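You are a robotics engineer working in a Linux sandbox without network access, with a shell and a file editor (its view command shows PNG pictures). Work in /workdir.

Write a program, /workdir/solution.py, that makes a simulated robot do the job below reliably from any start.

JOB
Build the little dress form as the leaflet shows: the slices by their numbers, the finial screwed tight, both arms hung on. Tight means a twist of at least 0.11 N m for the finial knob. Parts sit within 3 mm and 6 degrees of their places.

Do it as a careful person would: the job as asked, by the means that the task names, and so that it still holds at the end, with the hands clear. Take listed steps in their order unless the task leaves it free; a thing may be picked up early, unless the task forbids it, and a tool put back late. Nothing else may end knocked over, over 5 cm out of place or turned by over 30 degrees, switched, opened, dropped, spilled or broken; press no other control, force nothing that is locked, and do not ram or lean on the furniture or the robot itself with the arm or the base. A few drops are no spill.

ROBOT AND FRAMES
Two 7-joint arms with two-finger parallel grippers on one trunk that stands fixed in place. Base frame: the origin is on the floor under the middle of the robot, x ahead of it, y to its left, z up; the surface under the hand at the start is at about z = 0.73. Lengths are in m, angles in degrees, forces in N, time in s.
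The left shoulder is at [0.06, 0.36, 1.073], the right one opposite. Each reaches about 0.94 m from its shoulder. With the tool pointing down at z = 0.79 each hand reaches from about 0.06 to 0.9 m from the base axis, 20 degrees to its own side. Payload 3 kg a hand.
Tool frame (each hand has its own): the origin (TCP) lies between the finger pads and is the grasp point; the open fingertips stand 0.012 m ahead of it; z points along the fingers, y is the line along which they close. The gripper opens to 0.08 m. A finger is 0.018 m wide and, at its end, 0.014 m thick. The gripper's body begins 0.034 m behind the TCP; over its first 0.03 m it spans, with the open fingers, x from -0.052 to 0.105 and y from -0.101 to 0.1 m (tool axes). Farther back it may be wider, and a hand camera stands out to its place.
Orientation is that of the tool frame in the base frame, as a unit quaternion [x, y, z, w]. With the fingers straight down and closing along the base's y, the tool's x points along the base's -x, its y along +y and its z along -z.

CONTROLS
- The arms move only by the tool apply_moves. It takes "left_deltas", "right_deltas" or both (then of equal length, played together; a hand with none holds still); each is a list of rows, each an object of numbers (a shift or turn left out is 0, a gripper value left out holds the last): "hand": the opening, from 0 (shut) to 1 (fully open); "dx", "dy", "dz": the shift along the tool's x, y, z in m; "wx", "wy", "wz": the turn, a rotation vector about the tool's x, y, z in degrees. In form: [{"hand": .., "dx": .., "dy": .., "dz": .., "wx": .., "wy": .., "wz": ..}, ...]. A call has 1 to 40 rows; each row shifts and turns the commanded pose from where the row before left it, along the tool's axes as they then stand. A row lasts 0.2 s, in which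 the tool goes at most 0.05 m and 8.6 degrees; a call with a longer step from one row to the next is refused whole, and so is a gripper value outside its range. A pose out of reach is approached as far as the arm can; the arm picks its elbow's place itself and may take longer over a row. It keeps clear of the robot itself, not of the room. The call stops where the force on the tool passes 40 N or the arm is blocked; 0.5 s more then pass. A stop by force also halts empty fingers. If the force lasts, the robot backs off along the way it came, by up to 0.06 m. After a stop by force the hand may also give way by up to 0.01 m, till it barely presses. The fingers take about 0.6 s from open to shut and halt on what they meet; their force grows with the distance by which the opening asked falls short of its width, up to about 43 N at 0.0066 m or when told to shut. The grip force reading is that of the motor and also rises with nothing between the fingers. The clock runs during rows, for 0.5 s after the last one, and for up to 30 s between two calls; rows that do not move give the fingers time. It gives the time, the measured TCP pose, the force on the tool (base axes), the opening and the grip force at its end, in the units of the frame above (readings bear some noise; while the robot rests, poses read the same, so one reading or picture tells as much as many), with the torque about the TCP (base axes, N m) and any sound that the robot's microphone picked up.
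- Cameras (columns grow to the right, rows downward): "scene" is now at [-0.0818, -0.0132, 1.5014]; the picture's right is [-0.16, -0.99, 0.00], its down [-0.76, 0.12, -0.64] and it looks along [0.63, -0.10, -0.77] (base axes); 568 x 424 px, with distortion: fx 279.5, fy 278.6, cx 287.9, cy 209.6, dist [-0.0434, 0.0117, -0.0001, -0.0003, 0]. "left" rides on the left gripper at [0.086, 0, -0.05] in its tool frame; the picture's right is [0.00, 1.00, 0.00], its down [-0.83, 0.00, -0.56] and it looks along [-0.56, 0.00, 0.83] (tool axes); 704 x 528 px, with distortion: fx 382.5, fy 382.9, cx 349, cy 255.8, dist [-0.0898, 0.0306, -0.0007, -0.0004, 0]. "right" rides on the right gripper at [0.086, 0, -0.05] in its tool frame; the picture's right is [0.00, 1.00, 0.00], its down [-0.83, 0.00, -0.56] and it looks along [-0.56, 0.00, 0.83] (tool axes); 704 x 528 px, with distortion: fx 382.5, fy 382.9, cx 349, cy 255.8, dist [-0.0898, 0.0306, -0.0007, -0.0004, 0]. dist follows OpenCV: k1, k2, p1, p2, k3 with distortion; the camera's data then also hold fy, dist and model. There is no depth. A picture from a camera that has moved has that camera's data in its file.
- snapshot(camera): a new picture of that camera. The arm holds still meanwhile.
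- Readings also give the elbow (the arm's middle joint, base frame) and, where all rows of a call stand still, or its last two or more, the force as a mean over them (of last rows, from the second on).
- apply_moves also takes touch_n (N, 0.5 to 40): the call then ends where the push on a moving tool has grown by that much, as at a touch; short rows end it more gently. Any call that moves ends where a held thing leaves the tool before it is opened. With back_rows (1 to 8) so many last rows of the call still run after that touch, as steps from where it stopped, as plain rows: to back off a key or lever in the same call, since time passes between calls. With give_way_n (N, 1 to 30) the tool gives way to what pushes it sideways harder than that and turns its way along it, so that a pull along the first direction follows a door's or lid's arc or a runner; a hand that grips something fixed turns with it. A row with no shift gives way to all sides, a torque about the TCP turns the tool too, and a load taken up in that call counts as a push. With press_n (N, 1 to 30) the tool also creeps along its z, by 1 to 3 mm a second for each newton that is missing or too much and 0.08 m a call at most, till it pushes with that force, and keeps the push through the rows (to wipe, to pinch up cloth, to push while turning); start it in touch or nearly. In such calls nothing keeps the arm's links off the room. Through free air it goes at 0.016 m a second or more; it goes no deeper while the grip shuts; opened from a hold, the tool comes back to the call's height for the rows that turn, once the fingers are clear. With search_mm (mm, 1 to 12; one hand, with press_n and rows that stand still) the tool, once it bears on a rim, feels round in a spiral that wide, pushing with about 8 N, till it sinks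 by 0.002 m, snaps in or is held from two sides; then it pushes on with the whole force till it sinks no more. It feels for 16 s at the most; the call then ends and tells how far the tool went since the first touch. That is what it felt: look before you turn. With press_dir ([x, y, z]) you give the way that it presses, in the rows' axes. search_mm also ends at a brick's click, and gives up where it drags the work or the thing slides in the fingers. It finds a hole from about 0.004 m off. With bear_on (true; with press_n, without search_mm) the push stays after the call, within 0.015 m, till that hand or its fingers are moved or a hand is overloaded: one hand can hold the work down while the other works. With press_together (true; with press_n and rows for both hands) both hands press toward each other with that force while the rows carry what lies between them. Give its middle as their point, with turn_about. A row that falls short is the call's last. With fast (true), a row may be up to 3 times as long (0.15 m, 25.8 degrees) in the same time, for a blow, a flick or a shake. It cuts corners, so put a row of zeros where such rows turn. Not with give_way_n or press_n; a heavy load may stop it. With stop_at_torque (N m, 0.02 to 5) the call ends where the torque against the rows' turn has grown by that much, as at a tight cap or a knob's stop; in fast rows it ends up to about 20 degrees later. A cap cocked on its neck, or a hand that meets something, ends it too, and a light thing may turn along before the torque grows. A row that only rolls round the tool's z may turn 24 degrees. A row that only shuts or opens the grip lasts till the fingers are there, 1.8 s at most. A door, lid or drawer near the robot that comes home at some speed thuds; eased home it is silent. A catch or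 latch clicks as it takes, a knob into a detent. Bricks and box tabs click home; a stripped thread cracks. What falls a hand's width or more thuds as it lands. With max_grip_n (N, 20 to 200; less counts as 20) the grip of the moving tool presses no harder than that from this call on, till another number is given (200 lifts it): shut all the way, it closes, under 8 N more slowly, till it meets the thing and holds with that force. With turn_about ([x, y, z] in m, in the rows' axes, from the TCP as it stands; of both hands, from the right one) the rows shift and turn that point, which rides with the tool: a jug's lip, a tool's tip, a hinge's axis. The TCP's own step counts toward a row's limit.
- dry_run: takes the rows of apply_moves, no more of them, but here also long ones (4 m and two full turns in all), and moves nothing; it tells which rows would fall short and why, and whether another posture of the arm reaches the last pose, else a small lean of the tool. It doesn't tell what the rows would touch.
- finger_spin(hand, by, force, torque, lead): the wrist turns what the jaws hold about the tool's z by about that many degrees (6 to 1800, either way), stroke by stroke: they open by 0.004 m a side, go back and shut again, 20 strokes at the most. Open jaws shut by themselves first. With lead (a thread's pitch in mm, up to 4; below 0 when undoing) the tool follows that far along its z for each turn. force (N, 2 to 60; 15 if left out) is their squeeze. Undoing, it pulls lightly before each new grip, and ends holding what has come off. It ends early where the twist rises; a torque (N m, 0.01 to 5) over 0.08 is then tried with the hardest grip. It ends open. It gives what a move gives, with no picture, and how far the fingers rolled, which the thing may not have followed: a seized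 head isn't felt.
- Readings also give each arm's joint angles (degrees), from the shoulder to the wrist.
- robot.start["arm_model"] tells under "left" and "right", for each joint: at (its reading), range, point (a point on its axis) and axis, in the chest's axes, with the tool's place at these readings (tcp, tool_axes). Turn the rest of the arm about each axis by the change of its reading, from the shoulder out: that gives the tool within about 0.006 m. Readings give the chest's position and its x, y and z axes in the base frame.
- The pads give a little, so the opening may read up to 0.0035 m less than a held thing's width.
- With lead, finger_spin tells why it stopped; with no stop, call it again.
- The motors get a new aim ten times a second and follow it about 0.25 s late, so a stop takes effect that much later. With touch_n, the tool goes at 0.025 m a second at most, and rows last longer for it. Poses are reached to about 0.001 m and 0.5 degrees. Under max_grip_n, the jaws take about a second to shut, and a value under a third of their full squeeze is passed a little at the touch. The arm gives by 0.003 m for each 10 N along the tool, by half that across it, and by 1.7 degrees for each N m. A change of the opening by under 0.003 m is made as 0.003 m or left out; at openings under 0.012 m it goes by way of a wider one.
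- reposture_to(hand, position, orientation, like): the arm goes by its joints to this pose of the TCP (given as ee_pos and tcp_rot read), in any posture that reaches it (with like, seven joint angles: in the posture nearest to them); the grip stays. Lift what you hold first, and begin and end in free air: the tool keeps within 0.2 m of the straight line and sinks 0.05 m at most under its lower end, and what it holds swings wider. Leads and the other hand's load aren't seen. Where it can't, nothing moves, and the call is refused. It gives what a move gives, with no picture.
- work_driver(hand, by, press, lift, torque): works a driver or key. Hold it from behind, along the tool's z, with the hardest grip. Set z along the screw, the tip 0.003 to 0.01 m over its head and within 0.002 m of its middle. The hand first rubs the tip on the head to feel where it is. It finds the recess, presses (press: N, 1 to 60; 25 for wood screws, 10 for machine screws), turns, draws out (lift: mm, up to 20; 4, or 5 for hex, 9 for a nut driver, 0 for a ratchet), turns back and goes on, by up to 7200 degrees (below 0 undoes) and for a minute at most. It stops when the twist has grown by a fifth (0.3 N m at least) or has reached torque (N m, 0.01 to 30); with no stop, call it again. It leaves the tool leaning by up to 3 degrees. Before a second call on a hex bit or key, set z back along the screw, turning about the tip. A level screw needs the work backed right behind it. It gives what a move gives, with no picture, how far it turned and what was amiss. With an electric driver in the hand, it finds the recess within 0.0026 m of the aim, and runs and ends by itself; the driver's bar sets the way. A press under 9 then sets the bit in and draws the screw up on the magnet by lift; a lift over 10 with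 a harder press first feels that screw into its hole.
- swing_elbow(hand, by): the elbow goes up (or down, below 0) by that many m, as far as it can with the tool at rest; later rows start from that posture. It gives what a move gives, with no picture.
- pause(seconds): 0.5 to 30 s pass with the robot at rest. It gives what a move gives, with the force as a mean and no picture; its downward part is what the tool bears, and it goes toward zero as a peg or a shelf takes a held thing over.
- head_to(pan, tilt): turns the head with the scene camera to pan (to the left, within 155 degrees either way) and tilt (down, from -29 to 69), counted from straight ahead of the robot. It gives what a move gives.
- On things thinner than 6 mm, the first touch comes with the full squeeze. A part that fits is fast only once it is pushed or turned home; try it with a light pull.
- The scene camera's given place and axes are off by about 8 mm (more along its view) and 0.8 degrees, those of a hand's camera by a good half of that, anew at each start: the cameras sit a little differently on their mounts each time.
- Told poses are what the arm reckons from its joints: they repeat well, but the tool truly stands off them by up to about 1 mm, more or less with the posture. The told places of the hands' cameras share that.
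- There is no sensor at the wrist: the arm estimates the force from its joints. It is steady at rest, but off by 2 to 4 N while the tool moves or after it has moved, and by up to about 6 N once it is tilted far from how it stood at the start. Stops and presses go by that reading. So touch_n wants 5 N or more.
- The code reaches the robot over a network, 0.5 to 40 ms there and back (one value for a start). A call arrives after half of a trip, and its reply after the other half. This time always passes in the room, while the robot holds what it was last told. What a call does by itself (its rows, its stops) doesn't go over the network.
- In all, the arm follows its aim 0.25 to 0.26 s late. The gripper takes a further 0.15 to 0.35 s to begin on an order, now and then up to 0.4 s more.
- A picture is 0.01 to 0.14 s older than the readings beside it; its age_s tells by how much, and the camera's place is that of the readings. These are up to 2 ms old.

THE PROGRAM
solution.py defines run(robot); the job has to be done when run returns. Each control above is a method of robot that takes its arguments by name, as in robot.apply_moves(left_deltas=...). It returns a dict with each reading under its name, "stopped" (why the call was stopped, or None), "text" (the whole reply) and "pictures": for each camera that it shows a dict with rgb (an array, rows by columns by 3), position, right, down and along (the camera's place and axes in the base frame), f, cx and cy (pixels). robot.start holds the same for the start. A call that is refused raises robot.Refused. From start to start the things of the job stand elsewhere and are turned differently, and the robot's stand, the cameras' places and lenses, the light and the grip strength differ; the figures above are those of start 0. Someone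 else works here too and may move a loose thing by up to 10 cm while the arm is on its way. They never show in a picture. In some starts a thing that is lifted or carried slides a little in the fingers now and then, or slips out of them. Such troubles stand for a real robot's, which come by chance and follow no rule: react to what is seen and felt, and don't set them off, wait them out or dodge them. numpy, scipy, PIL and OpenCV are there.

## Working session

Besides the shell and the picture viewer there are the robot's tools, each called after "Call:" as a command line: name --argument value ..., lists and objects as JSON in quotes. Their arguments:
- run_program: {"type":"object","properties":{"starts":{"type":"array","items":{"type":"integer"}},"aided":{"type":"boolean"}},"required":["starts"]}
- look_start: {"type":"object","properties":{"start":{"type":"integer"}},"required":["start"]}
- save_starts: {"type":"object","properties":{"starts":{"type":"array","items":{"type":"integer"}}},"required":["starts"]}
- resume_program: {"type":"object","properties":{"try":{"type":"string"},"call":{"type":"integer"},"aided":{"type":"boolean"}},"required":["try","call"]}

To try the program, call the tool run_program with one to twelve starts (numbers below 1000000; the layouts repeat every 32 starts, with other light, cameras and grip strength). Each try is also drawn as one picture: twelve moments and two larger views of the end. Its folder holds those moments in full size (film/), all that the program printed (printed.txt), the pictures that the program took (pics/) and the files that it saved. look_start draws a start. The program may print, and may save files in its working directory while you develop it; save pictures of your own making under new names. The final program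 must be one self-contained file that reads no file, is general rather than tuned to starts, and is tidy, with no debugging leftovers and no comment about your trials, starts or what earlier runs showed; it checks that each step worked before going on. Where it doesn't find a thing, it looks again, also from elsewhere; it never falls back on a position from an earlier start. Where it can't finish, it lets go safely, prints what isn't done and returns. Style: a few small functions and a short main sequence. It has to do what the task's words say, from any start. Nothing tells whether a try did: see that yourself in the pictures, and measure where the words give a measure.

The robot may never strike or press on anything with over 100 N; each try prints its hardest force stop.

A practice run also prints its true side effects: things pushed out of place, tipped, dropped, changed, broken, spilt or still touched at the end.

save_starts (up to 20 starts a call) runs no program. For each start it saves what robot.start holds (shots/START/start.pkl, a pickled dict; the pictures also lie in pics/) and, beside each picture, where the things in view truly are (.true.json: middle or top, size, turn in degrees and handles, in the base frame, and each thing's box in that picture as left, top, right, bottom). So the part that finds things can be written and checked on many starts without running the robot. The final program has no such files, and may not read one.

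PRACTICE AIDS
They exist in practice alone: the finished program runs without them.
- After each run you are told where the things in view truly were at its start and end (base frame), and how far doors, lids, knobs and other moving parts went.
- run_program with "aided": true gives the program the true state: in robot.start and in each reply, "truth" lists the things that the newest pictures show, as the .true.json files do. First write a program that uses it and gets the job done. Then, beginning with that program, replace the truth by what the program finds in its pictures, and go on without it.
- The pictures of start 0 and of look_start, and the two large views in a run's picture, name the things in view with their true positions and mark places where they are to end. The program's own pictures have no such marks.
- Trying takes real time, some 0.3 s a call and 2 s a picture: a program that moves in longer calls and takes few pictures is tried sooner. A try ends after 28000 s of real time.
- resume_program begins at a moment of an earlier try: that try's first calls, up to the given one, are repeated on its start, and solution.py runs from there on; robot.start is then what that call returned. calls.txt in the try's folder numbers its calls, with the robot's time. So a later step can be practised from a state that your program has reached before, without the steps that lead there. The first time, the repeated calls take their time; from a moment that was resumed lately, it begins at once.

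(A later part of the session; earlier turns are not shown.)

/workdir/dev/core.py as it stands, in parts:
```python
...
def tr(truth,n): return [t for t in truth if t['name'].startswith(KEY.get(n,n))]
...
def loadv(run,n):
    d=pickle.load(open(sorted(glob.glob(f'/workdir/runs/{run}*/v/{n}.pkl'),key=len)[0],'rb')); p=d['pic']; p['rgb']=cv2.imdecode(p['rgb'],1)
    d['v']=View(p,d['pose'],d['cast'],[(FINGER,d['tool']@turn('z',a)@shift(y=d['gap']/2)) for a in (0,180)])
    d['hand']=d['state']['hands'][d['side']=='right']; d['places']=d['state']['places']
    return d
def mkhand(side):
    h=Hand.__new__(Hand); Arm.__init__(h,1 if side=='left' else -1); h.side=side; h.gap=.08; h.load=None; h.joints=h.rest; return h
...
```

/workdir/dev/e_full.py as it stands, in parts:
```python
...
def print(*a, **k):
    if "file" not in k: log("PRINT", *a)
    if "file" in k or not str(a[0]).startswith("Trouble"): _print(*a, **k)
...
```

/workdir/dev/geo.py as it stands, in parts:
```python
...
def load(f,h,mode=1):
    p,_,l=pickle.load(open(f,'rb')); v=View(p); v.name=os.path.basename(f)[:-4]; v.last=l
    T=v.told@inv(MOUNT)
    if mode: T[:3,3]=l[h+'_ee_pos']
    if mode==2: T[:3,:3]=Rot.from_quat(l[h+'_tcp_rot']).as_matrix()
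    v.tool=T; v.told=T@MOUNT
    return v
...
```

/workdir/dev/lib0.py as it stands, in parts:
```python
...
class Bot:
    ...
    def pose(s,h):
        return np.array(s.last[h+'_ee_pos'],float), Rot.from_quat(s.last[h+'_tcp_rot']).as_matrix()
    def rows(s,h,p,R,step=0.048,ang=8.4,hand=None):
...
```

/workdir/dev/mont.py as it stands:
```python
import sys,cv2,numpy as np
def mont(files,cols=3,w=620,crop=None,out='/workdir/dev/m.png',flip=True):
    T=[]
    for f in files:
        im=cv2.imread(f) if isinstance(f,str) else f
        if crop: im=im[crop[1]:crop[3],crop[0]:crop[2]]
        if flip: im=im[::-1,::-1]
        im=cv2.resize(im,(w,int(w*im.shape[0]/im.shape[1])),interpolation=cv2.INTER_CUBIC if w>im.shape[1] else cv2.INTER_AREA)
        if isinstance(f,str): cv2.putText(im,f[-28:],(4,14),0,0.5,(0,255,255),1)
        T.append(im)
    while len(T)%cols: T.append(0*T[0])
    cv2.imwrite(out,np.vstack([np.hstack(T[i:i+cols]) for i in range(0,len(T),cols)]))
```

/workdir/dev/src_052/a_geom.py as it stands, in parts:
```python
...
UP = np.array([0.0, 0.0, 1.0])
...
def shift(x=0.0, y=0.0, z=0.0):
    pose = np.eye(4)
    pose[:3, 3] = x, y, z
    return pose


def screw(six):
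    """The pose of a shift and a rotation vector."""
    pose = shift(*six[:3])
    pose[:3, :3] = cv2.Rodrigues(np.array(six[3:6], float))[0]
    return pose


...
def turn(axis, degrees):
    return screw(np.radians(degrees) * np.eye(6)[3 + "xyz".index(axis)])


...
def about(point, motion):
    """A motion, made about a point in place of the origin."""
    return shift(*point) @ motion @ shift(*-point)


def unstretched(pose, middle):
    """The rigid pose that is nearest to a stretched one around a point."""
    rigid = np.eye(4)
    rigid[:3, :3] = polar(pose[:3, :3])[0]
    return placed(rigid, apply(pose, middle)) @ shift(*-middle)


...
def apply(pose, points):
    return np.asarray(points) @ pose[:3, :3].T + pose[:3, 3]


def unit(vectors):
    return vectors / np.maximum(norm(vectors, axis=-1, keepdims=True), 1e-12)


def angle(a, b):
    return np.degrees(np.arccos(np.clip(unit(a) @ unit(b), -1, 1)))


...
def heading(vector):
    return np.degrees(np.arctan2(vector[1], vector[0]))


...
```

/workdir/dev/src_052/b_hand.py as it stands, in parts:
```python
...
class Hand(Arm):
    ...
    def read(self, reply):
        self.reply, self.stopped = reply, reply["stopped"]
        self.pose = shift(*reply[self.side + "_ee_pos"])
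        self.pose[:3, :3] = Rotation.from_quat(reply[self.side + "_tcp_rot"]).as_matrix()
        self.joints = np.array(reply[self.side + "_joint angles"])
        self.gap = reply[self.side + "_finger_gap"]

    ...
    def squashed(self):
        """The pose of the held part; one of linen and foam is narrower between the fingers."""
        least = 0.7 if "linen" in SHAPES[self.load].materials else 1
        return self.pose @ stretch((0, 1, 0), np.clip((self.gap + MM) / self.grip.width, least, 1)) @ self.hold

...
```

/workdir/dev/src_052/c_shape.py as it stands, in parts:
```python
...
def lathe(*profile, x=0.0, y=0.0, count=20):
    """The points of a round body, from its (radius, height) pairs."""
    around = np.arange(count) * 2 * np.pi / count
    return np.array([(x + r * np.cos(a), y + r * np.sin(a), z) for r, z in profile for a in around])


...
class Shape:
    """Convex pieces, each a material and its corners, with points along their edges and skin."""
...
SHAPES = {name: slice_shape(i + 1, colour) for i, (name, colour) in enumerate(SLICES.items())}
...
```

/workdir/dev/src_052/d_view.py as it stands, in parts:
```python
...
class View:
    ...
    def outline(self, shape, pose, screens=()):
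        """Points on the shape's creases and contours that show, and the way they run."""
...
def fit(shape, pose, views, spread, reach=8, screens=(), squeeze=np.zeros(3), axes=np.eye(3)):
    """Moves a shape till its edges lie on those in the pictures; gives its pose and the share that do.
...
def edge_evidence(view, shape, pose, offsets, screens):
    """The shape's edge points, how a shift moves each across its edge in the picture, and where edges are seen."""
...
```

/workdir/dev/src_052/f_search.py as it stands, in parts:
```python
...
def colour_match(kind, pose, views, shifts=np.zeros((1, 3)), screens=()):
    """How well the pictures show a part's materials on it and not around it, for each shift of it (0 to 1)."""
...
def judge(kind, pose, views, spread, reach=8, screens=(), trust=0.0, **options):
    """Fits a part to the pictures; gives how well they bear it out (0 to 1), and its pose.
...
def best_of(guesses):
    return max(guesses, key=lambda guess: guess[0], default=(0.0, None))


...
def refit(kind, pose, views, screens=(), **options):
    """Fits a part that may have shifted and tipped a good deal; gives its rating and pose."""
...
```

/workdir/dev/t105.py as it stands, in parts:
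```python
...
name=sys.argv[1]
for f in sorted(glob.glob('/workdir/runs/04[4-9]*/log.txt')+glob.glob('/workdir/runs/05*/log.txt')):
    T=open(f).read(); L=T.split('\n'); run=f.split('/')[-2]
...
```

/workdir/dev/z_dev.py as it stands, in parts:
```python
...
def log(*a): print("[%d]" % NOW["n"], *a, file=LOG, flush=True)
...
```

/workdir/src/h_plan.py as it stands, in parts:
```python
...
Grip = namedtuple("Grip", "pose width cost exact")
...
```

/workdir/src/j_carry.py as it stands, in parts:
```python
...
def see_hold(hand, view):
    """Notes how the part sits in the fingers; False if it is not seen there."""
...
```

View /workdir/dev/m.png

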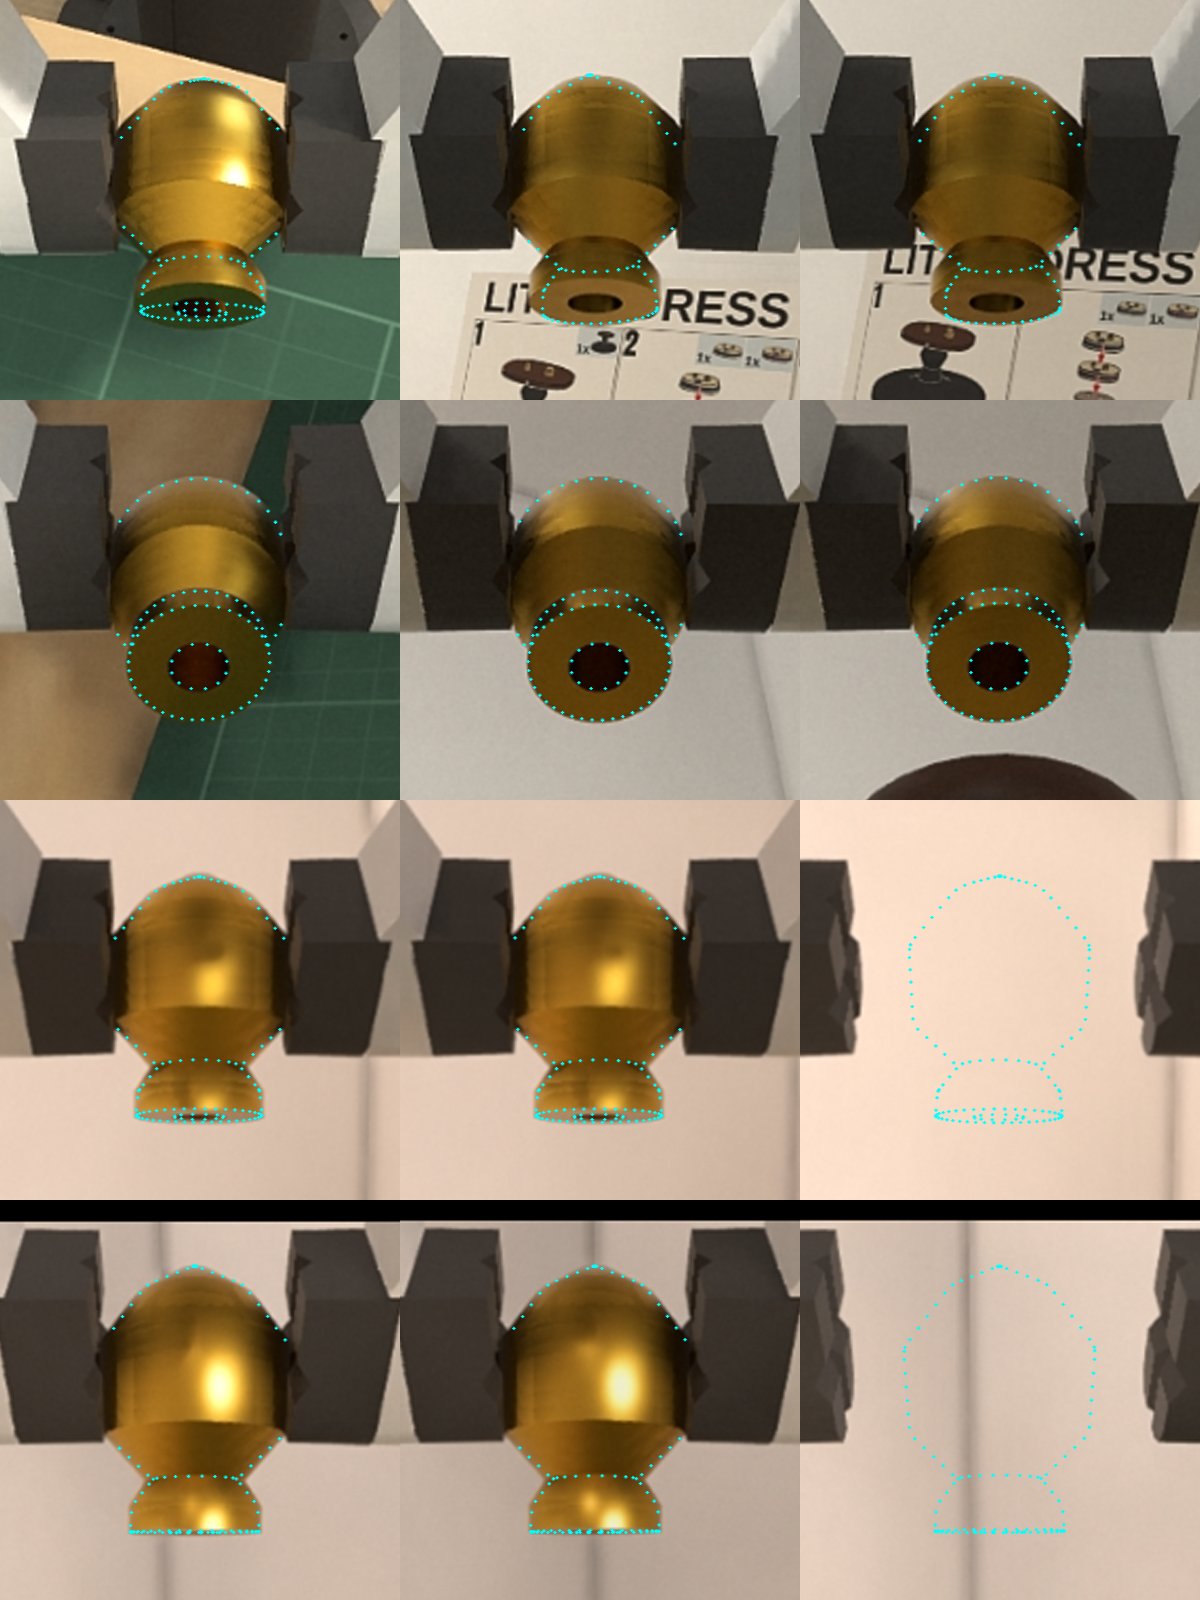

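```bash
cd /workdir; cat src/d_view.py; sed -n '1,/^def lookalikes/p' src/f_search.py
```

```text
# ---------------------------------------------------------------- pictures

# For each material: the two ends of its range of tints (log red and log blue over green, counted from
# the board's green), the tolerance around them, and its least and greatest brightness.
TINTS = {"linen": ((0.43, 0.03), (0.46, 0.0), 0.04, 35, 255),
         "wood": ((0.53, -0.11), (0.62, -0.26), 0.05, 35, 255),
         "walnut": ((0.57, 0.03), (0.72, -0.06), 0.05, 0, 150),
         "black": ((0.38, 0.15), (0.48, 0.0), 0.08, 0, 120),
         "paper": ((0.38, 0.13), (0.42, 0.06), 0.04, 70, 255),
         "brass": ((0.55, -0.55), (0.6, -1.4), (0.17, 0.08), 0, 255),
         "purple": ((0.56, 0.4), (0.8, 0.85), 0.08, 0, 255),
         "blue": ((0.27, 0.42), (-0.05, 0.75), 0.09, 0, 255),
         "teal": ((0.08, 0.14), (-0.55, 0.19), 0.045, 0, 255),
         "red": ((0.9, 0.04), (1.6, 0.08), 0.08, 0, 255),
         "lime": ((0.1, -0.15), (-0.2, -0.3), 0.055, 0, 255),
         "orange": ((0.76, -0.22), (1.0, -0.6), 0.07, 0, 255),
         "pink": ((0.7, 0.26), (0.92, 0.36), 0.06, 0, 255),
         "yellow": ((0.54, -0.48), (0.6, -1.1), 0.08, 0, 255)}


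def tint(colour):
    return np.log(colour[..., ::2] + 4) - np.log(colour[..., 1:2] + 4)


class View:
    """A picture, the pose and colour cast of its camera, and the shapes (with poses) that screen it."""

    def __init__(self, picture, pose, cast=None, screens=()):
        self.rgb = picture["rgb"].astype(np.float32)
        self.lens = np.array([[picture["f"], 0, picture["cx"]], [0, picture["fy"], picture["cy"]], [0, 0, 1]])
        self.distortion = np.array(picture["dist"], float)
        self.pose, self.cast, self.screens, self.maps = pose, cast, list(screens), {}

    def project(self, points):
        """The pixels of points in the base frame."""
        local = apply(inv(self.pose), points)
        x, y = np.moveaxis(local[..., :2] / np.maximum(local[..., 2:], 1e-3), -1, 0).clip(-2, 2)
        k1, k2, p1, p2, k3 = self.distortion
        rr = x * x + y * y
        scale = 1 + rr * (k1 + rr * (k2 + rr * k3)) + 2 * p1 * y + 2 * p2 * x
        return np.stack([x * scale + p2 * rr, y * scale + p1 * rr], -1) * self.lens.diagonal()[:2] + self.lens[:2, 2]

    def onto(self, pixels, z):
        """Where the rays through the pixels meet the level plane at height z."""
        flat = cv2.undistortPointsIter(np.array(pixels, float).reshape(-1, 1, 2), self.lens, self.distortion,
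                                       None, None, (3, 20, 1e-6)).reshape(-1, 2)
        rays = np.c_[flat, np.ones(len(flat))] @ self.pose[:3, :3].T
        return self.pose[:3, 3] + rays * ((z - self.pose[2, 3]) / np.minimum(rays[:, 2:], -1e-3))

    def sample(self, pixels, image=None):
        image = self.rgb if image is None else image
        flat = pixels.reshape(-1, 2).astype(np.float32)
        padded = np.resize(flat, (len(flat) // 512 + 1, 512, 2)) if len(flat) else np.zeros((1, 1, 2), np.float32)
        values = cv2.remap(image, padded, None, cv2.INTER_LINEAR, borderMode=cv2.BORDER_REPLICATE)
        return values.reshape(-1, *image.shape[2:])[:len(flat)].reshape(pixels.shape[:-1] + image.shape[2:])

    def frames(self, points, border=3):
        pixels = self.project(points)
        return ((pixels > border) & (pixels < np.array(self.rgb.shape[1::-1]) - border)).all(-1)

    def shows(self, points, screens=()):
        """Which points lie in the picture and behind no screen."""
        seen = self.frames(points)
        for shape, pose in self.screens + list(screens):
            eye, local = inv(pose)[:3] @ self.pose[:, 3], apply(inv(pose), points[seen])
            near = norm(np.cross(unit(local - eye), shape.middle - eye), axis=1) < shape.radius
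            seen[np.flatnonzero(seen)[near]] = ~shape.hides(eye, local[near])
        return seen

    def outline(self, shape, pose, screens=()):
        """Points on the shape's creases and contours that show, and the way they run."""
        points, ways, normals = shape.edges[:, 0], shape.edges[:, 1], shape.edges[:, 2:]
        facing = np.einsum("nij,nj->ni", normals, inv(pose)[:3] @ self.pose[:, 3] - points) > 0
        crease = (normals[:, 0] * normals[:, 1]).sum(1) < 0.6
        keep = np.flatnonzero((facing[:, 0] != facing[:, 1]) | (facing.all(1) & crease))
        keep = keep[self.shows(apply(pose, points[keep]), [(shape, pose), *screens])]
        return points[keep], ways[keep]

    def likeness(self, material):
        """For each pixel, how much it looks like that material (0 to 1)."""
        if material not in self.maps:
            first, last, tolerance, dark, bright = TINTS[material]
            smooth, way = cv2.GaussianBlur(self.rgb, (0, 0), 0.7), np.float32(np.subtract(last, first) / tolerance)
            off = (tint(smooth) - np.float32(self.cast + first)) / np.float32(tolerance)
            off -= (off @ way / (way @ way)).clip(0, 1)[..., None] * way
            lit = (smooth[..., 1] >= dark) & (smooth[..., 1] <= bright)
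            self.maps[material] = np.exp(-(off[..., 0] ** 2 + off[..., 1] ** 2) / 2) * lit
        return self.maps[material]

    def contrast(self, pixels, normals, offsets):
        """How sharply the picture changes across an edge, at these offsets from each of its pixels."""
        along = np.linspace(-1.5, 1.5, 3)[:, None, None, None] * normals[:, None, ::-1] * (1, -1)
        colour = self.sample(pixels[:, None] + offsets[:, None] * normals[:, None] + along).mean(0)
        change = gaussian_filter1d(colour, 1.4, axis=1, order=1, mode="nearest") * 2
        shade = (change * unit(colour + 5)).sum(2)
        hue = np.maximum((change ** 2).sum(2) - shade ** 2, 0)
        return np.sqrt(shade ** 2 + 16 * hue) / (norm(colour.mean(1), axis=1, keepdims=True) + 30)


def fit(shape, pose, views, spread, reach=8, screens=(), squeeze=np.zeros(3), axes=np.eye(3)):
    """Moves a shape till its edges lie on those in the pictures; gives its pose and the share that do.

    spread: how far it may be off, along (mm) and about (degrees) the axes; reach: in pixels;
    squeeze: the line along which the shape may be narrower or wider.
    """
    stiff = block_diag(axes, axes, 1) / np.r_[np.multiply(spread[:3], MM), np.radians(spread[3:]), 0.03]
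    prior, drift = stiff @ stiff.T, np.zeros(7)
    for width in (reach, max(reach / 2, 3), 3):
        offsets, middle = np.arange(-width - 2, width + 2.1, 0.5), apply(pose, shape.middle)
        found = [edge_evidence(view, shape, pose, offsets, screens) for view in views]
        if sum(len(points) for points, _, _ in found) < 12:
            return pose, 0.0
        points, across, evidence = (np.concatenate(column) for column in zip(*found))
        slopes = np.c_[across, np.cross(points - middle, across), (across @ squeeze) * ((points - middle) @ squeeze)]
        step = np.zeros(7)
        for blur in np.geomspace(width / 2.5, 0.8, 12):
            weights = evidence * np.exp(-0.5 * ((offsets - (slopes @ step)[:, None]) / blur) ** 2)
            total = weights.sum(1) + 1e-9
            trust = total / (total + 0.4) / (6 * max(blur, 1) ** 2)
            step = np.linalg.solve((slopes.T * trust) @ slopes + prior,
                                   slopes.T @ (trust * (weights @ offsets) / total) - prior @ drift)
        pose, drift = about(middle, screw(step) @ stretch(squeeze, 1 + step[6])) @ pose, drift + step
    exposure = min(1, max(len(points) for points, _, _ in found) * shape.spacing / (2 * shape.radius))
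    return pose, exposure ** 2 * np.mean(np.max(evidence * (abs(offsets - (slopes @ step)[:, None]) < 0.6), axis=1))


def edge_evidence(view, shape, pose, offsets, screens):
    """The shape's edge points, how a shift moves each across its edge in the picture, and where edges are seen."""
    points, ways = view.outline(shape, pose, screens)
    points, ways = apply(pose, points), ways @ pose[:3, :3].T
    pixels = view.project(points)
    motion = (view.project(points[:, None] + 1e-5 * np.eye(3)) - pixels[:, None]) / 1e-5
    normals = unit(np.einsum("ni,nij->nj", ways, motion))[:, ::-1] * (1, -1)
    contrast = view.contrast(pixels, normals, offsets)
    crest = maximum_filter1d(contrast, 7, axis=1) + 1e-6
    evidence = (contrast / crest) ** 4 * crest ** 2 / (crest ** 2 + 0.05 ** 2)
    return points, np.einsum("nij,nj->ni", motion, normals), evidence


# ---------------------------------------------------------------- finding parts

UPRIGHT, ON_SIDE = np.eye(4), [turn("x", 90), turn("x", -90)]
# For each kind of part: the materials that give it away and the ways it can lie, the main ones first.
KINDS = {name: (("linen", colour), [UPRIGHT, turn("x", 161), turn("x", -161), *ON_SIDE])
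         for name, colour in SLICES.items()}
KINDS.update(stand=(("walnut",), [UPRIGHT]), disc=(("walnut",), [UPRIGHT]),
             neck=(("linen", "brass"), [UPRIGHT, turn("y", 97)]),
             finial=(("brass",), [turn("y", 90), turn("y", 77.5), UPRIGHT]))
KINDS["neck with disc"] = KINDS["disc"]
KINDS.update({arm: (("linen",), [*ON_SIDE, turn("y", -73)]) for arm in ARMS})
SEEN, CERTAIN = 0.3, 0.5
ROUND = ("neck", "disc", "finial")
LIMB = np.array([0.0255, 0, 0])


def settled(shape, pose, board):
    """The pose lowered onto the board or the table; over the board's edge the shape leans."""
    pose = inv(board) @ pose
    pose = shift(z=-apply(pose, shape.corners)[:, 2].min()) @ pose
    points, middle, (bottom, half) = apply(pose, shape.corners), apply(pose, shape.middle), SHAPES["board"].box
    axis = np.argmax(abs(middle[:2]) - half[:2])
    outward = np.eye(3)[axis] * np.sign(middle[axis])
    overhang = points[points[:, 2] < MM] @ outward - half[axis]
    if overhang.min() > 0:
        return board @ shift(z=bottom[2]) @ pose
    if abs(middle[axis]) > half[axis]:
        lean = np.arcsin(-bottom[2] / max(overhang.max(), 25 * MM)) * np.cross(UP, outward)
        pose = screw(np.r_[outward * half[axis], lean]) @ shift(*-outward * half[axis]) @ pose
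    return board @ pose


def at_rest(shape, pose, board):
    """A part that is seen nearly flat on the board or the table lies quite flat."""
    middle = apply(pose, shape.middle)
    flat = settled(shape, shift(*middle) @ turn("z", heading(pose[:3, 0])) @ shift(*-shape.middle), board)
    return flat if angle(flat[:3, 2], pose[:3, 2]) < 7 and norm(apply(flat, shape.middle) - middle) < 3 * MM else pose


def colour_match(kind, pose, views, shifts=np.zeros((1, 3)), screens=()):
    """How well the pictures show a part's materials on it and not around it, for each shift of it (0 to 1)."""
    shape, found, around = SHAPES[kind], {}, [np.zeros((len(shifts), 1))]
    points, normals = apply(pose, shape.points), shape.normals @ pose[:3, :3].T
    for view in views:
        def likeness(chosen, material):
            chosen = chosen[::len(chosen) // 30 + 1]
            chosen = chosen[view.shows(chosen, screens)]
            return view.sample(view.project(chosen + shifts[:, None]), view.likeness(material))

        facing = (normals * unit(view.pose[:3, 3] - points)).sum(1)
        for material in np.unique(shape.materials[facing > 0.35]):
            patch = points[(facing > 0.35) & (shape.materials == material)]
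            found.setdefault(material, []).append(likeness(patch, material))
        halo = (points + 3 * MM * normals)[abs(facing) < 0.2]
        beyond = apply(inv(pose), 3 * halo - 2 * view.pose[:3, 3])
        around.append(likeness(halo[~shape.hides(inv(pose)[:3] @ view.pose[:, 3], beyond)], KINDS[kind][0][0]))
    found = [values for values in map(np.hstack, found.values()) if values.shape[1] > 2] or [np.zeros((len(shifts), 1))]
    match = np.average([np.log(values.mean(1) + 0.03) for values in found], 0, [values.shape[1] for values in found])
    return np.exp(match) * (1 - 0.6 * np.hstack(around).mean(1))


def colour_spots(kind, rest, views, area, board, others):
    """The places in an area (a grid of points) above which the most of a part's materials show."""
    shape, votes = SHAPES[kind], []
    points = apply(shift(z=-apply(rest, shape.corners)[:, 2].min()) @ rest, shape.points)
    for material in KINDS[kind][0]:
        own = points[(shape.materials == material) & (shape.normals @ rest[2, :3] > -0.3)]
        plane, total, count = area + own[:, 2].mean() * UP, 0, 0.3
        for view in views:
            weight = view.frames(plane) * (0.3 / norm(plane - view.pose[:3, 3], axis=2)).clip(0, 1) ** 3
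            total, count = total + weight * view.sample(view.project(plane), view.likeness(material)), count + weight
        size = 0.7 * points[:, :2].std(0).mean() * (1 + len(votes)) / norm(area[0, 1] - area[0, 0])
        votes.append(cv2.GaussianBlur(total / count * (apply(inv(board), area)[..., 0] > TABLE_FRONT), (0, 0), size))
    strength = np.prod(np.add(votes, 0.002), axis=0)
    peaks = (strength == cv2.dilate(strength, np.ones((9, 9)))) & (votes[0] > 0.05)
    for other, pose in others:
        peaks[peaks] = other.depth(apply(inv(pose), area[peaks] + 0.01 * UP)) < -4 * MM
    strength = strength[peaks]
    return area[peaks][np.argsort(-strength)[:min(6, np.sum(strength > 0.05 * strength.max(initial=0)))]]


def overlap(kind, pose, others):
    """The greatest share of a part that would lie inside another thing."""
    points = apply(pose, SHAPES[kind].core)
    return max((np.mean(shape.depth(apply(inv(place), points)) > 0) for shape, place in others
                if norm(apply(place, shape.middle) - points[0]) < shape.radius + 2 * SHAPES[kind].radius), default=0)


def judge(kind, pose, views, spread, reach=8, screens=(), trust=0.0, **options):
    """Fits a part to the pictures; gives how well they bear it out (0 to 1), and its pose.

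    trust: the least that its colours count for, where the part is expected but may lie in deep shade.
    """
    pose, edges = fit(SHAPES[kind], pose, views, spread, reach, screens, **options)
    colours = colour_match(kind, pose, views, screens=[(SHAPES[kind], pose), *screens])[0]
    return edges * max(trust, colours) * (overlap(kind, pose, screens) < 0.45), pose


def nearest(views, point, count=3):
    seeing = [view for view in views if view.frames(point, 20) and view.shows(point[None])[0]]
    return sorted(seeing, key=lambda view: norm(view.pose[:3, 3] - point))[:count]


def sweep(kind, rest, spot, views, board, yaws, step):
    """For each yaw of a part that lies near a spot: the best match of its colours, and the pose."""
    shape, shifts, guesses = SHAPES[kind], block(range(-4, 5), range(-4, 5), (0,)) * step, []
    for yaw in (0,) if kind in ROUND and abs(rest[2, 2]) > 0.9 else yaws:
        pose = shift(*spot) @ turn("z", yaw) @ rest @ shift(*-shape.middle)
        match = colour_match(kind, settled(shape, pose, board), views, shifts)
        guesses.append((match.max(), settled(shape, shift(*shifts[match.argmax()]) @ pose, board)))
    return guesses


def best_of(guesses):
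    return max(guesses, key=lambda guess: guess[0], default=(0.0, None))


def lookalikes(kind, pose):
```

```bash
cd /workdir/dev; cat > t108.py <<'E'
from core import *
import re
D=[]
for f in sorted(glob.glob('/workdir/runs/04[4-9]*/log.txt')+glob.glob('/workdir/runs/05*/log.txt')):
    run=f.split('/')[-2]; L=open(f).read().split('\n')
    if not os.path.isdir(f[:-7]+'v'): continue
    ns=sorted({int(l[1:l.index(']')]) for i,l in enumerate(L) if '   hold [' in l and 'finial' in L[i-1]})
    for n in ns:
        try: d=loadv(run,n)
        except Exception: continue
        t=tr(d['truth'],'finial')
        if not t or d['hand']['load']!='finial': continue
        D.append(dict(run=run,n=n,truth=t[0],tool=d['tool'],gap=d['gap'],hold=d['hand']['hold'],grip=d['hand']['grip'],side=d['side']))
pickle.dump(D,open('finial_hold.pkl','wb')); print(len(D),sum(d['truth']['tilt']<=2 for d in D)); print(D[0]['truth'])
E
python3 t108.py
cat > t109.py <<'E'
from core import *
D=[d for d in pickle.load(open('finial_hold.pkl','rb')) if d['truth']['tilt']<=1]
S={d['run']:d for d in D}; D=list(S.values())[-40:]
for d in D:
    d['v']=loadv(d['run'],d['n'])['v']; P=d['tool']@d['hold']; d['P']=shift(*d['truth']['centre'])@shift(z=-.0145)@turn('z',heading(P[:3,0]))
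def make(p):
    return Shape([("brass", lathe((p[0], 0), (p[1], p[2]), (p[3], p[4]),count=32)),
                  ("brass", lathe((p[3], p[4]), (p[5], p[6]), (p[7], p[8]), (p[9], p[10]), (0.3, 29),count=32)),
                  ("brass", lathe((p[11], -0.1), (p[11], 1), count=16))])
def resid(sh):
    R=[]; E=[]
    for d in D:
        P,e=fit(sh,d['P'],[d['v']],(.7,.7,.7,1,1,1),6); E.append(e); d['Q']=P
        off=np.arange(-5,5.1,.5); pts,ac,ev=edge_evidence(d['v'],sh,P,off,()); loc=apply(inv(P),pts)
        w=ev*np.exp(-.5*(off/2.5)**2); k=w.argmax(1); ok=w.max(1)>.5
        R+=[(np.hypot(*l[:2])*1e3,l[2]*1e3,o*(a@P[:3,:3]@unit(np.r_[l[:2],0]))/(a@a)*1e3,o*(a@P[:3,2])/(a@a)*1e3) for l,a,o in zip(loc[ok],ac[ok],off[k][ok])]
    return np.array(R),np.mean(E)
p=np.array([7.8,7.5,3,5,6,10.5,11.1,11,20,5.9,26.4,3.2])
R,e=resid(make(p)); print(e,len(R))
im=np.full((1000,600,3),255,np.uint8)
rng=np.random.default_rng(0)
for r,z,dr,dz in R: cv2.circle(im,(int((r+dr+rng.normal(0,.03))*32+40),int(970-(z+dz+rng.normal(0,.03))*32)),1,(0,0,0),-1)
prof=[(p[11],0),(p[0],0),(p[1],p[2]),(p[3],p[4]),(p[5],p[6]),(p[7],p[8]),(p[9],p[10]),(.3,29)]
cv2.polylines(im,[np.array([(r*32+40,970-z*32) for r,z in prof],np.int32)],False,(0,0,255))
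cv2.imwrite('m.png',im)
for it in range(2):
  for i in range(len(p)):
    for s in (.3,-.3):
        q=p.copy(); q[i]+=s; e2=resid(make(q))[1]
        if e2>e+.001: p,e=q,e2; break
  print(p,e,flush=True)
resid(make(p)); print(np.mean([d['Q'][:3,3]-d['P'][:3,3] for d in D],0)*1e3)
E
time python3 t109.py
```

```text
297 159
{'name': 'finial knob', 'centre': [0.488, -0.01, 0.794], 'size': [0.022, 0.022, 0.029], 'yaw': -25.0, 'tilt': 90, 'foot_top_z': [0.781, 0.807]}
0.753692 3982
[ 7.8  7.8  3.3  5.3  6.  10.8 11.1 11.3 20.3  6.2 26.4  3.2] 0.83836764
[ 7.8  7.8  3.3  5.6  6.  10.5 11.1 11.3 20.3  6.2 26.4  3.2] 0.85393965
[-0.1   0.17  0.07]
real	0m33.542s
user	0m34.202s
sys	0m0.236s
```

View /workdir/dev/m.png

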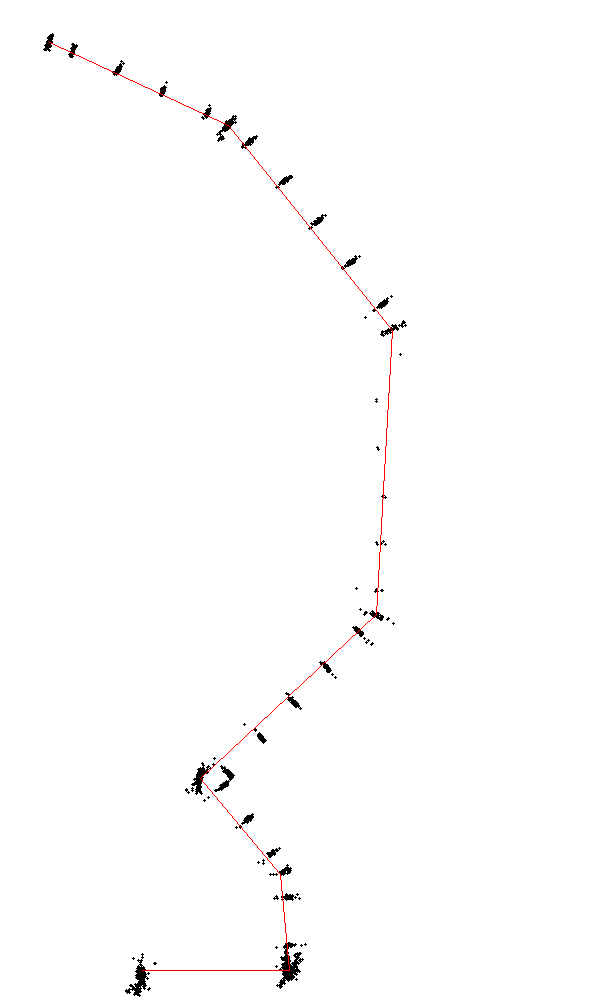

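```bash
cd /workdir/dev; sed -i 's/^p=np.array.*/p=np.array([7.9,7.9,3.1,5.5,6,10.8,11.2,11.1,20.4,6.3,26.4,3.2])/; s/for s in (.3,-.3)/for s in (.15,-.15)/; s/for it in range(2)/for it in range(4)/' t109.py; python3 t109.py
```

```text
0.849892 3891
[ 7.9   7.9   3.1   5.5   6.   10.65 11.2  11.1  20.4   6.3  26.4   3.2 ] 0.85256225
[ 7.9   7.9   3.1   5.65  6.   10.65 11.2  11.1  20.4   6.3  26.4   3.2 ] 0.853932
[ 7.9   7.9   2.95  5.65  6.   10.65 11.2  11.1  20.4   6.3  26.4   3.2 ] 0.8549697
[ 7.9   7.9   2.95  5.65  6.   10.65 11.2  11.1  20.4   6.3  26.4   3.2 ] 0.8549697
[-0.04  0.15  0.08]
```

```bash
cd /workdir/dev; cat > t110.py <<'E'
from core import *
D=[d for d in pickle.load(open('finial_hold.pkl','rb')) if d['truth']['tilt']<=1]
S={d['run']:d for d in D}; D=list(S.values())
OLD=SHAPES['finial']
NEW=Shape([("brass", lathe((7.9, 0), (7.9, 3), (5.6, 6),count=24)),("brass", lathe((5.6, 6), (10.7, 11.2), (11.1, 20.4), (6.3, 26.4), (0.3, 29),count=24)),("brass", lathe((3.2, -0.1), (3.2, 1), count=12))])
RING=Shape([("brass", lathe((7.9, 0), (7.9, 3), (5.6, 6),count=24)),("brass", lathe((5.6, 6), (10.7, 11.2),count=24)),("brass", lathe((10.7, 11.2), (11.1, 20.4), (6.3, 26.4), (0.3, 29),count=24)),("brass", lathe((3.2, -0.1), (3.2, 1), count=12))])
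def multi(hand,view):
    across=hand.pose[:3,1]; start=hand.squashed(); mid=apply(start,SHAPES['finial'].middle)
    steady = judge('finial', start, [view], (0.5, 0.5, 0.5, 1, 1, 1), 5, trust=0.5)
    fits=[judge('finial',about(mid,screw(np.r_[0,0,0,np.radians(t)*across]))@start,[view],(.7,.7,.7,5,5,5),10,trust=.5) for t in range(-40,41,10)]
    slid=best_of(fits)
    if slid[0]<.65: slid=best_of([slid,refit('finial',start,[view])])
    r,p= slid if slid[0]>steady[0]+.05 else steady
    hand.hold=inv(hand.pose)@p; return r
def cur(hand,view): return see_hold(hand,view)
rng=np.random.default_rng(0)
cases=[]
for d in D:
    d['v']=loadv(d['run'],d['n'])['v']; P=d['tool']@d['hold']; d['P']=shift(*d['truth']['centre'])@shift(z=-.0145)@turn('z',heading(P[:3,0]))
    for t in (0,rng.choice([-12.5,12.5]),rng.choice([-30,30])):
        mid=apply(d['P'],OLD.middle); e=rng.normal(0,.0005,3); e-=d['tool'][:3,1]*(e@d['tool'][:3,1])
        cases.append((d,t,shift(*e)@about(mid,screw(np.r_[0,0,0,np.radians(t)*d['tool'][:3,1]+rng.normal(0,.02,3)]))@d['P']))
for nm,sh,f in [dict(a=('old cur',OLD,cur),b=('new cur',NEW,cur),c=('new multi',NEW,multi),d=('ring multi',RING,multi))[k] for k in sys.argv[1]]:
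    SHAPES['finial']=sh; out={0:[],12.5:[],30:[]}; t0=time.time()
    for d,t,P in cases:
        h=mkhand(d['side']); h.pose=d['tool']; h.gap=d['gap']; h.load='finial'; h.grip=Grip(*d['grip']); h.hold=inv(h.pose)@P; v=d['v']; sc=list(v.screens)
        for _ in range(2): r=f(h,v); v.screens=list(sc)
        Q=h.pose@h.hold; out[abs(t)].append((*((Q-d['P'])[:3,3]*1e3),angle(Q[:3,2],UP),r))
    for k,o in out.items():
        o=np.array(o); lat=norm(o[:,:2],axis=1)
        print(nm,k,'lat',np.percentile(lat,(50,90,100)),'z',np.percentile(o[:,2],(0,10,50,90,100)),'tilt',np.percentile(o[:,3],(50,90,100)),'bad',(o[:,3]>6).sum(),len(o),'r',np.percentile(o[:,4],(0,10,50)),'%.0fs'%(time.time()-t0),flush=True)
E
(python3 t110.py ac > o1.txt 2>&1 &); python3 t110.py bd > o2.txt 2>&1; sleep 20; cat o1.txt o2.txt
```

```text
old cur 0 lat [0.86 1.66 2.36] z [-2.25 -0.82  0.08  0.63  1.04] tilt [0.47 1.11 3.33] bad 0 56 r [1. 1. 1.] 33s
old cur 12.5 lat [1.68 3.26 7.41] z [-2.08 -0.89  0.03  0.72  1.7 ] tilt [ 1.24 10.25 15.86] bad 16 56 r [1. 1. 1.] 33s
old cur 30 lat [ 1.59  8.09 12.64] z [-4.79 -0.75  0.18  3.45 14.08] tilt [ 1.   32.21 74.8 ] bad 17 56 r [1. 1. 1.] 33s
new multi 0 lat [0.59 1.11 1.9 ] z [-1.99 -0.67  0.06  0.61  1.  ] tilt [0.58 1.67 5.83] bad 0 56 r [0.53 0.68 0.73] 47s
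new multi 12.5 lat [0.64 1.32 3.65] z [-2.07 -0.67  0.07  0.6   0.98] tilt [0.63 2.68 9.75] bad 3 56 r [0.57 0.69 0.74] 47s
new multi 30 lat [0.62 1.26 7.79] z [-1.97 -0.64  0.03  0.67  1.91] tilt [ 0.57  1.96 28.76] bad 1 56 r [0.57 0.69 0.74] 47s
new cur 0 lat [0.61 1.08 1.88] z [-2.07 -0.71  0.07  0.62  1.01] tilt [0.52 1.42 4.63] bad 0 56 r [1. 1. 1.] 32s
new cur 12.5 lat [ 2.45  3.94 15.84] z [-1.07 -0.69  0.17  0.84 11.51] tilt [ 9.38 12.43 70.91] bad 30 56 r [1. 1. 1.] 32s
new cur 30 lat [ 5.95 11.04 16.42] z [-2.32 -0.59  0.84  5.58 10.12] tilt [12.17 44.09 64.17] bad 30 56 r [1. 1. 1.] 32s
ring multi 0 lat [0.62 1.06 1.59] z [-1.93 -0.72  0.06  0.66  1.07] tilt [1.06 1.77 9.68] bad 1 56 r [0.6  0.65 0.7 ] 59s
ring multi 12.5 lat [0.63 1.06 1.57] z [-1.99 -0.67  0.11  0.67  0.95] tilt [1.27 1.92 2.44] bad 0 56 r [0.64 0.66 0.71] 59s
ring multi 30 lat [ 0.6   1.16 15.36] z [-1.87 -0.63  0.07  0.72  9.95] tilt [ 1.26  1.94 62.46] bad 3 56 r [0.6  0.64 0.7 ] 59s
```

```bash
cd /workdir/dev; python3 - <<'E'
s=open('t110.py').read()
s=s.replace("def cur(hand,view)","""def pivoted(pose,view,across,step,sp):
    mid=apply(pose,SHAPES['finial'].middle)
    return best_of(judge('finial',about(mid,screw(np.r_[0,0,0,np.radians(t)*across]))@pose,[view],sp,10,trust=.5) for t in range(-42,43,step))
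def mk(step,sp,gain):
  def f(hand,view):
    across=hand.pose[:3,1]; start=hand.squashed()
    best = judge('finial', start, [view], (0.5, 0.5, 0.5, 1, 1, 1), 5, trust=0.5)
    slid=refit('finial',start,[view],squeeze=across)
    for c in (pivoted(start,view,across,step,sp),pivoted(slid[1],view,across,step,sp)):
        if c[0]>best[0]+gain: best=c
    hand.hold=inv(hand.pose)@unstretched(best[1],SHAPES['finial'].middle); return best[0]
  return f
def cur(hand,view)""")
s=s.replace("dict(a=","dict(e=('new 6 .03',NEW,mk(6,(.7,.7,.7,5,5,5),.03)),f=('ring 6 .03',RING,mk(6,(.7,.7,.7,5,5,5),.03)),g=('new 6 .02 wide',NEW,mk(6,(1,1,1,8,8,8),.02)),h=('ring 6 wide',RING,mk(6,(1,1,1,8,8,8),.02)),a=")
s=s.replace("rng.choice([-30,30])):","rng.choice([-30,30]),5):").replace("e-=d['tool']","e[2]+=.004*(t==5); e-=d['tool']").replace("30:[]}","30:[],5:[]}")
open('t110.py','w').write(s)
E
(python3 t110.py eg > o1.txt 2>&1 &); python3 t110.py fh > o2.txt 2>&1; sleep 5; cat o1.txt o2.txt
```

```text
new 6 .03 0 lat [0.67 1.37 3.28] z [-2.12 -0.73  0.08  0.6   0.99] tilt [0.59 2.48 8.74] bad 4 56 r [0.61 0.69 0.76] 221s
new 6 .03 12.5 lat [0.55 1.25 2.3 ] z [-2.09 -0.67  0.08  0.69  1.02] tilt [0.54 1.97 7.23] bad 1 56 r [0.57 0.7  0.75] 221s
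new 6 .03 30 lat [0.68 1.46 4.88] z [-2.1  -0.72  0.08  0.71  0.97] tilt [ 0.62  2.37 11.8 ] bad 4 56 r [0.57 0.7  0.76] 221s
new 6 .03 5 lat [0.62 2.54 7.92] z [-2.08 -0.58  0.17  0.97  1.84] tilt [ 0.51  4.26 15.87] bad 4 56 r [0.56 0.65 0.76] 221s
new 6 .02 wide 0 lat [ 0.56  1.29 12.25] z [-2.13 -0.64  0.09  0.68  2.4 ] tilt [ 0.45  1.92 41.91] bad 3 56 r [0.59 0.7  0.77] 218s
new 6 .02 wide 12.5 lat [0.56 1.47 3.31] z [-2.09 -0.74  0.11  0.63  1.02] tilt [0.5  2.75 9.03] bad 3 56 r [0.57 0.7  0.77] 218s
new 6 .02 wide 30 lat [0.61 1.32 4.35] z [-2.11 -0.71  0.11  0.63  0.96] tilt [ 0.49  1.92 10.43] bad 3 56 r [0.56 0.7  0.76] 218s
new 6 .02 wide 5 lat [0.68 2.38 8.35] z [-2.07 -0.6   0.21  0.85  1.85] tilt [ 0.56  3.98 18.52] bad 3 56 r [0.56 0.64 0.76] 218s
ring 6 .03 0 lat [0.55 1.03 9.92] z [-2.07 -0.55  0.1   0.71  2.26] tilt [ 1.18  1.89 32.66] bad 1 56 r [0.61 0.66 0.71] 287s
ring 6 .03 12.5 lat [ 0.61  1.26 11.71] z [-2.13 -0.78  0.11  0.75  6.45] tilt [ 1.27  1.81 49.15] bad 2 56 r [0.62 0.67 0.72] 287s
ring 6 .03 30 lat [0.57 1.16 9.79] z [-2.93 -0.73  0.12  0.73  0.89] tilt [ 1.23  1.89 31.9 ] bad 2 56 r [0.59 0.66 0.72] 287s
ring 6 .03 5 lat [ 0.83  3.36 19.1 ] z [-1.91 -0.58  0.24  1.24 11.75] tilt [ 1.29  4.65 76.06] bad 6 56 r [0.41 0.65 0.72] 287s
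ring 6 wide 0 lat [0.54 0.93 1.56] z [-2.06 -0.69  0.09  0.62  0.99] tilt [1.26 1.83 2.1 ] bad 0 56 r [0.6  0.66 0.72] 260s
ring 6 wide 12.5 lat [ 0.58  1.22 11.81] z [-2.75 -0.7   0.13  0.75  6.6 ] tilt [ 1.25  1.89 49.8 ] bad 1 56 r [0.55 0.68 0.72] 260s
ring 6 wide 30 lat [ 0.6   1.21 12.68] z [-2.04 -0.62  0.12  0.76  1.18] tilt [ 1.27  1.89 39.43] bad 2 56 r [0.6  0.67 0.73] 260s
ring 6 wide 5 lat [ 0.85  2.05 19.23] z [-1.92 -0.61  0.22  0.93 11.92] tilt [ 1.34  2.03 77.11] bad 4 56 r [0.39 0.65 0.72] 260s
```

```bash
cd /workdir/dev; cat > t111.py <<'E'
src=open('t110.py').read(); exec(src[:src.index('rng=np')])
HOLE=Shape([("brass", lathe((7.9, 0), (7.9, 3), (5.6, 6),count=24)),("brass", lathe((5.6, 6), (10.7, 11.2), (11.1, 20.4), (6.3, 26.4), (0.3, 29),count=24)),("brass", lathe((3.2, -0.1), (3.2, 1), count=20))],1.5)
rng=np.random.default_rng(1)
for d in D:
    d['v']=loadv(d['run'],d['n'])['v']; P=d['tool']@d['hold']; d['P']=shift(*d['truth']['centre'])@shift(z=-.0145)@turn('z',heading(P[:3,0]))
for nm,sh in (('new',NEW),('ring',RING)):
  SHAPES['finial']=sh; res={}
  for d in D:
    v=d['v']; ac=d['tool'][:3,1]; mid=apply(d['P'],sh.middle); rows=[]; e=shift(*rng.normal(0,.0005,3)); o=rng.uniform(-4,4)
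    for t in range(-48,49,8):
        P,s=fit(sh,e@about(mid,screw(np.r_[0,0,0,np.radians(t+o)*ac]))@d['P'],[v],(.7,.7,.7,4,4,4),10)
        c=colour_match('finial',P,[v],screens=[(sh,P)])[0]; n=len(v.outline(sh,P)[0])
        rows.append((angle(P[:3,2],UP),s,c,n))
    r=np.array(rows); good=r[:,0]<4
    for k,sc in dict(rating=r[:,1]*np.maximum(r[:,2],.5),share=r[:,1],count=r[:,1]*r[:,3],sq=r[:,1]*np.sqrt(r[:,3]),net=(r[:,1]-.5)*r[:,3],net6=(r[:,1]-.6)*r[:,3]).items():
        res.setdefault(k,[]).append((r[sc.argmax(),0],sc[good].max(initial=0)/sc[r[:,0]>8].max()))
  for k,o in res.items():
    o=np.array(o); print(nm,k,'bad',np.sort(o[o[:,0]>5,0]).round(),'margin',np.percentile(o[:,1],(0,5,10,50)))
E
python3 t111.py
```

```text
new rating bad [ 6. 10. 14.] margin [0.95 1.05 1.14 1.27]
new share bad [ 5. 13.] margin [0.76 1.05 1.12 1.24]
new count bad [ 6.  7. 44.] margin [0.82 1.17 1.23 1.51]
new sq bad [7.] margin [0.9  1.13 1.2  1.37]
new net bad [7.] margin [-19.27   0.91   1.41   2.21]
new net6 bad [13.] margin [-13.26 -10.47  -3.61   2.38]
ring rating bad [35. 50.] margin [0.79 1.16 1.33 1.56]
ring share bad [35. 50.] margin [0.85 1.24 1.36 1.52]
ring count bad [11. 24. 48.] margin [0.77 1.22 1.42 1.75]
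ring sq bad [11.] margin [0.84 1.24 1.46 1.67]
ring net bad [35.] margin [-47.82  -9.19  -2.34   6.83]
ring net6 bad [35.] margin [-588.59  -35.07  -15.24   -4.85]
```

```bash
cd /workdir/dev; cat fin.py | head -30; for p in 050 052 053; do python3 fin.py $p | sed 's/[0-9.]*\///g; s/\.0//g; s/nec.*//; s/[a-z][a-z][a-z] //g'; done; for r in 160 161 162 163 164 165 168 169 170 171; do echo $r $(grep SLACK /workdir/runs/055_start$r/log.txt | sed 's/.*SLACK //; s/(array([^)]*), np.float64(//; s/))//' | tr '\n' ' '); done
```

```text
from core import *
def final(run):
    T={}
    for n in calls(run)[::-1][:12]:
        d=pickle.load(open(glob.glob(f'/workdir/runs/{run}/v/{n}.pkl')[0],'rb'))
        for t in d['truth']: T.setdefault(t['name'],t)
    T=list(T.values()); s=tr(T,'stand')[0]; S=shift(*s['centre'][:2],BOARD_Z)@turn('z',s['yaw']); o=[]
    for n in list(SLICES)+['neck','finial']:
        t=tr(T,n)
        if not t: continue
        e=apply(inv(S@SEATS[n]),t[0]['centre'])-SHAPES[n].middle
        o.append('%s %.1f'%(n[:3],norm(e[:2])*1e3)+('/%+.1f'%wrap(t[0]['yaw']-s['yaw']) if n in SLICES else ''))
    print(run,' '.join(o))
for p in sys.argv[1:]:
    for d in sorted(glob.glob('/workdir/runs/'+p+'*')):
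        try: final(os.path.basename(d))
        except Exception as e: print(d,repr(e))
workdirruns050_start100 IndexError('linof range')
workdirruns050_start101 IndexError('linof range')
workdirruns050_start102 IndexError('linof range')
workdirruns050_start103 IndexError('linof range')
workdirruns050_start104 IndexError('linof range')
workdirruns050_start105 IndexError('linof range')
workdirruns050_start106 IndexError('linof range')
workdirruns050_start107 IndexError('linof range')
workdirruns050_start108 IndexError('linof range')
workdirruns050_start109 IndexError('linof range')
workdirruns050_start110 IndexError('linof range')
workdirruns050_start111 IndexError('linof range')
052_start112 +0 -1 -3 -2 -2 -1 -1 -1 
052_start113 +0 -1 -3 -2 -2 +0 +0 -1 
052_start114 +0 -1 -2 +0 +0 +1 +2 +1 
052_start115 +0 -1 -1 -2 -2 -2 -1 +0 
052_start116 +0 -2 -2 -3 -3 -1 -1 -1 
052_start117 -1 -2 -4 -2 -2 -2 -2 -2 
052_start118 +1 +0 -1 -1 +0 +0 +1 +0 
052_start119 +0 -2 -3 -3 -3 -1 +0 +0 
052_start120 -1 -1 -1 -1 +0 +1 +0 +0 
052_start121 -1 -2 -4 -3 -1 +0 +0 +0 
052_start122 +0 -2 -3 -2 -2 -1 +0 +0 
052_start123 +1 +0 +0 +1 +1 +1 +1 +1 
053_start124 +0 +0 +0 +1 +2 +2 +2 -88 
053_start125 +1 +0 -1 -2 -2 -1 -1 -2 
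053_start126 +1 +0 -1 -1 -1 -1 +0 +0 
053_start127 +1 -1 -2 -2 -2 -2 +0 +0 
053_start128 +0 -2 -2 -2 +0 +0 +0 -1 
053_start129 -1 -3 -4 -3 -2 -1 -1 +0 
053_start130 +1 -1 -2 -2 -2 -2 -1 +0 
053_start131 +1 +0 -2 -1 +0 +1 +2 +1 
053_start132 +2 +0 -1 +0 +0 +0 +0 +0 
053_start133 -1 -2 -4 -3 -2 +0 +0 -1 
053_start144 +0 -2 -3 -2 -2 -1 -1 -1 
053_start152 -1 -2 -3 -4 -4 -3 -2 -1 
160 15.6 None None -2.8 2.3 2.1 None
161 14.9 None 0.8 2.1 2.4 2.3 None None
162 14.3 None None 1.2 None
163 15.3 None None 1.7 1.9 2.0 1.9 None
164 14.9 None None None
165 13.7 -0.7 1.6 2.3 None 2.3 None None
168 14.8 None 1.1 1.9 2.0 None 1.4 None
169 15.1 None None None
170 14.3 2.1 None None None
171 15.0 1.7 1.9 1.8 None -0.9 None -1.5 -1.4 None
```

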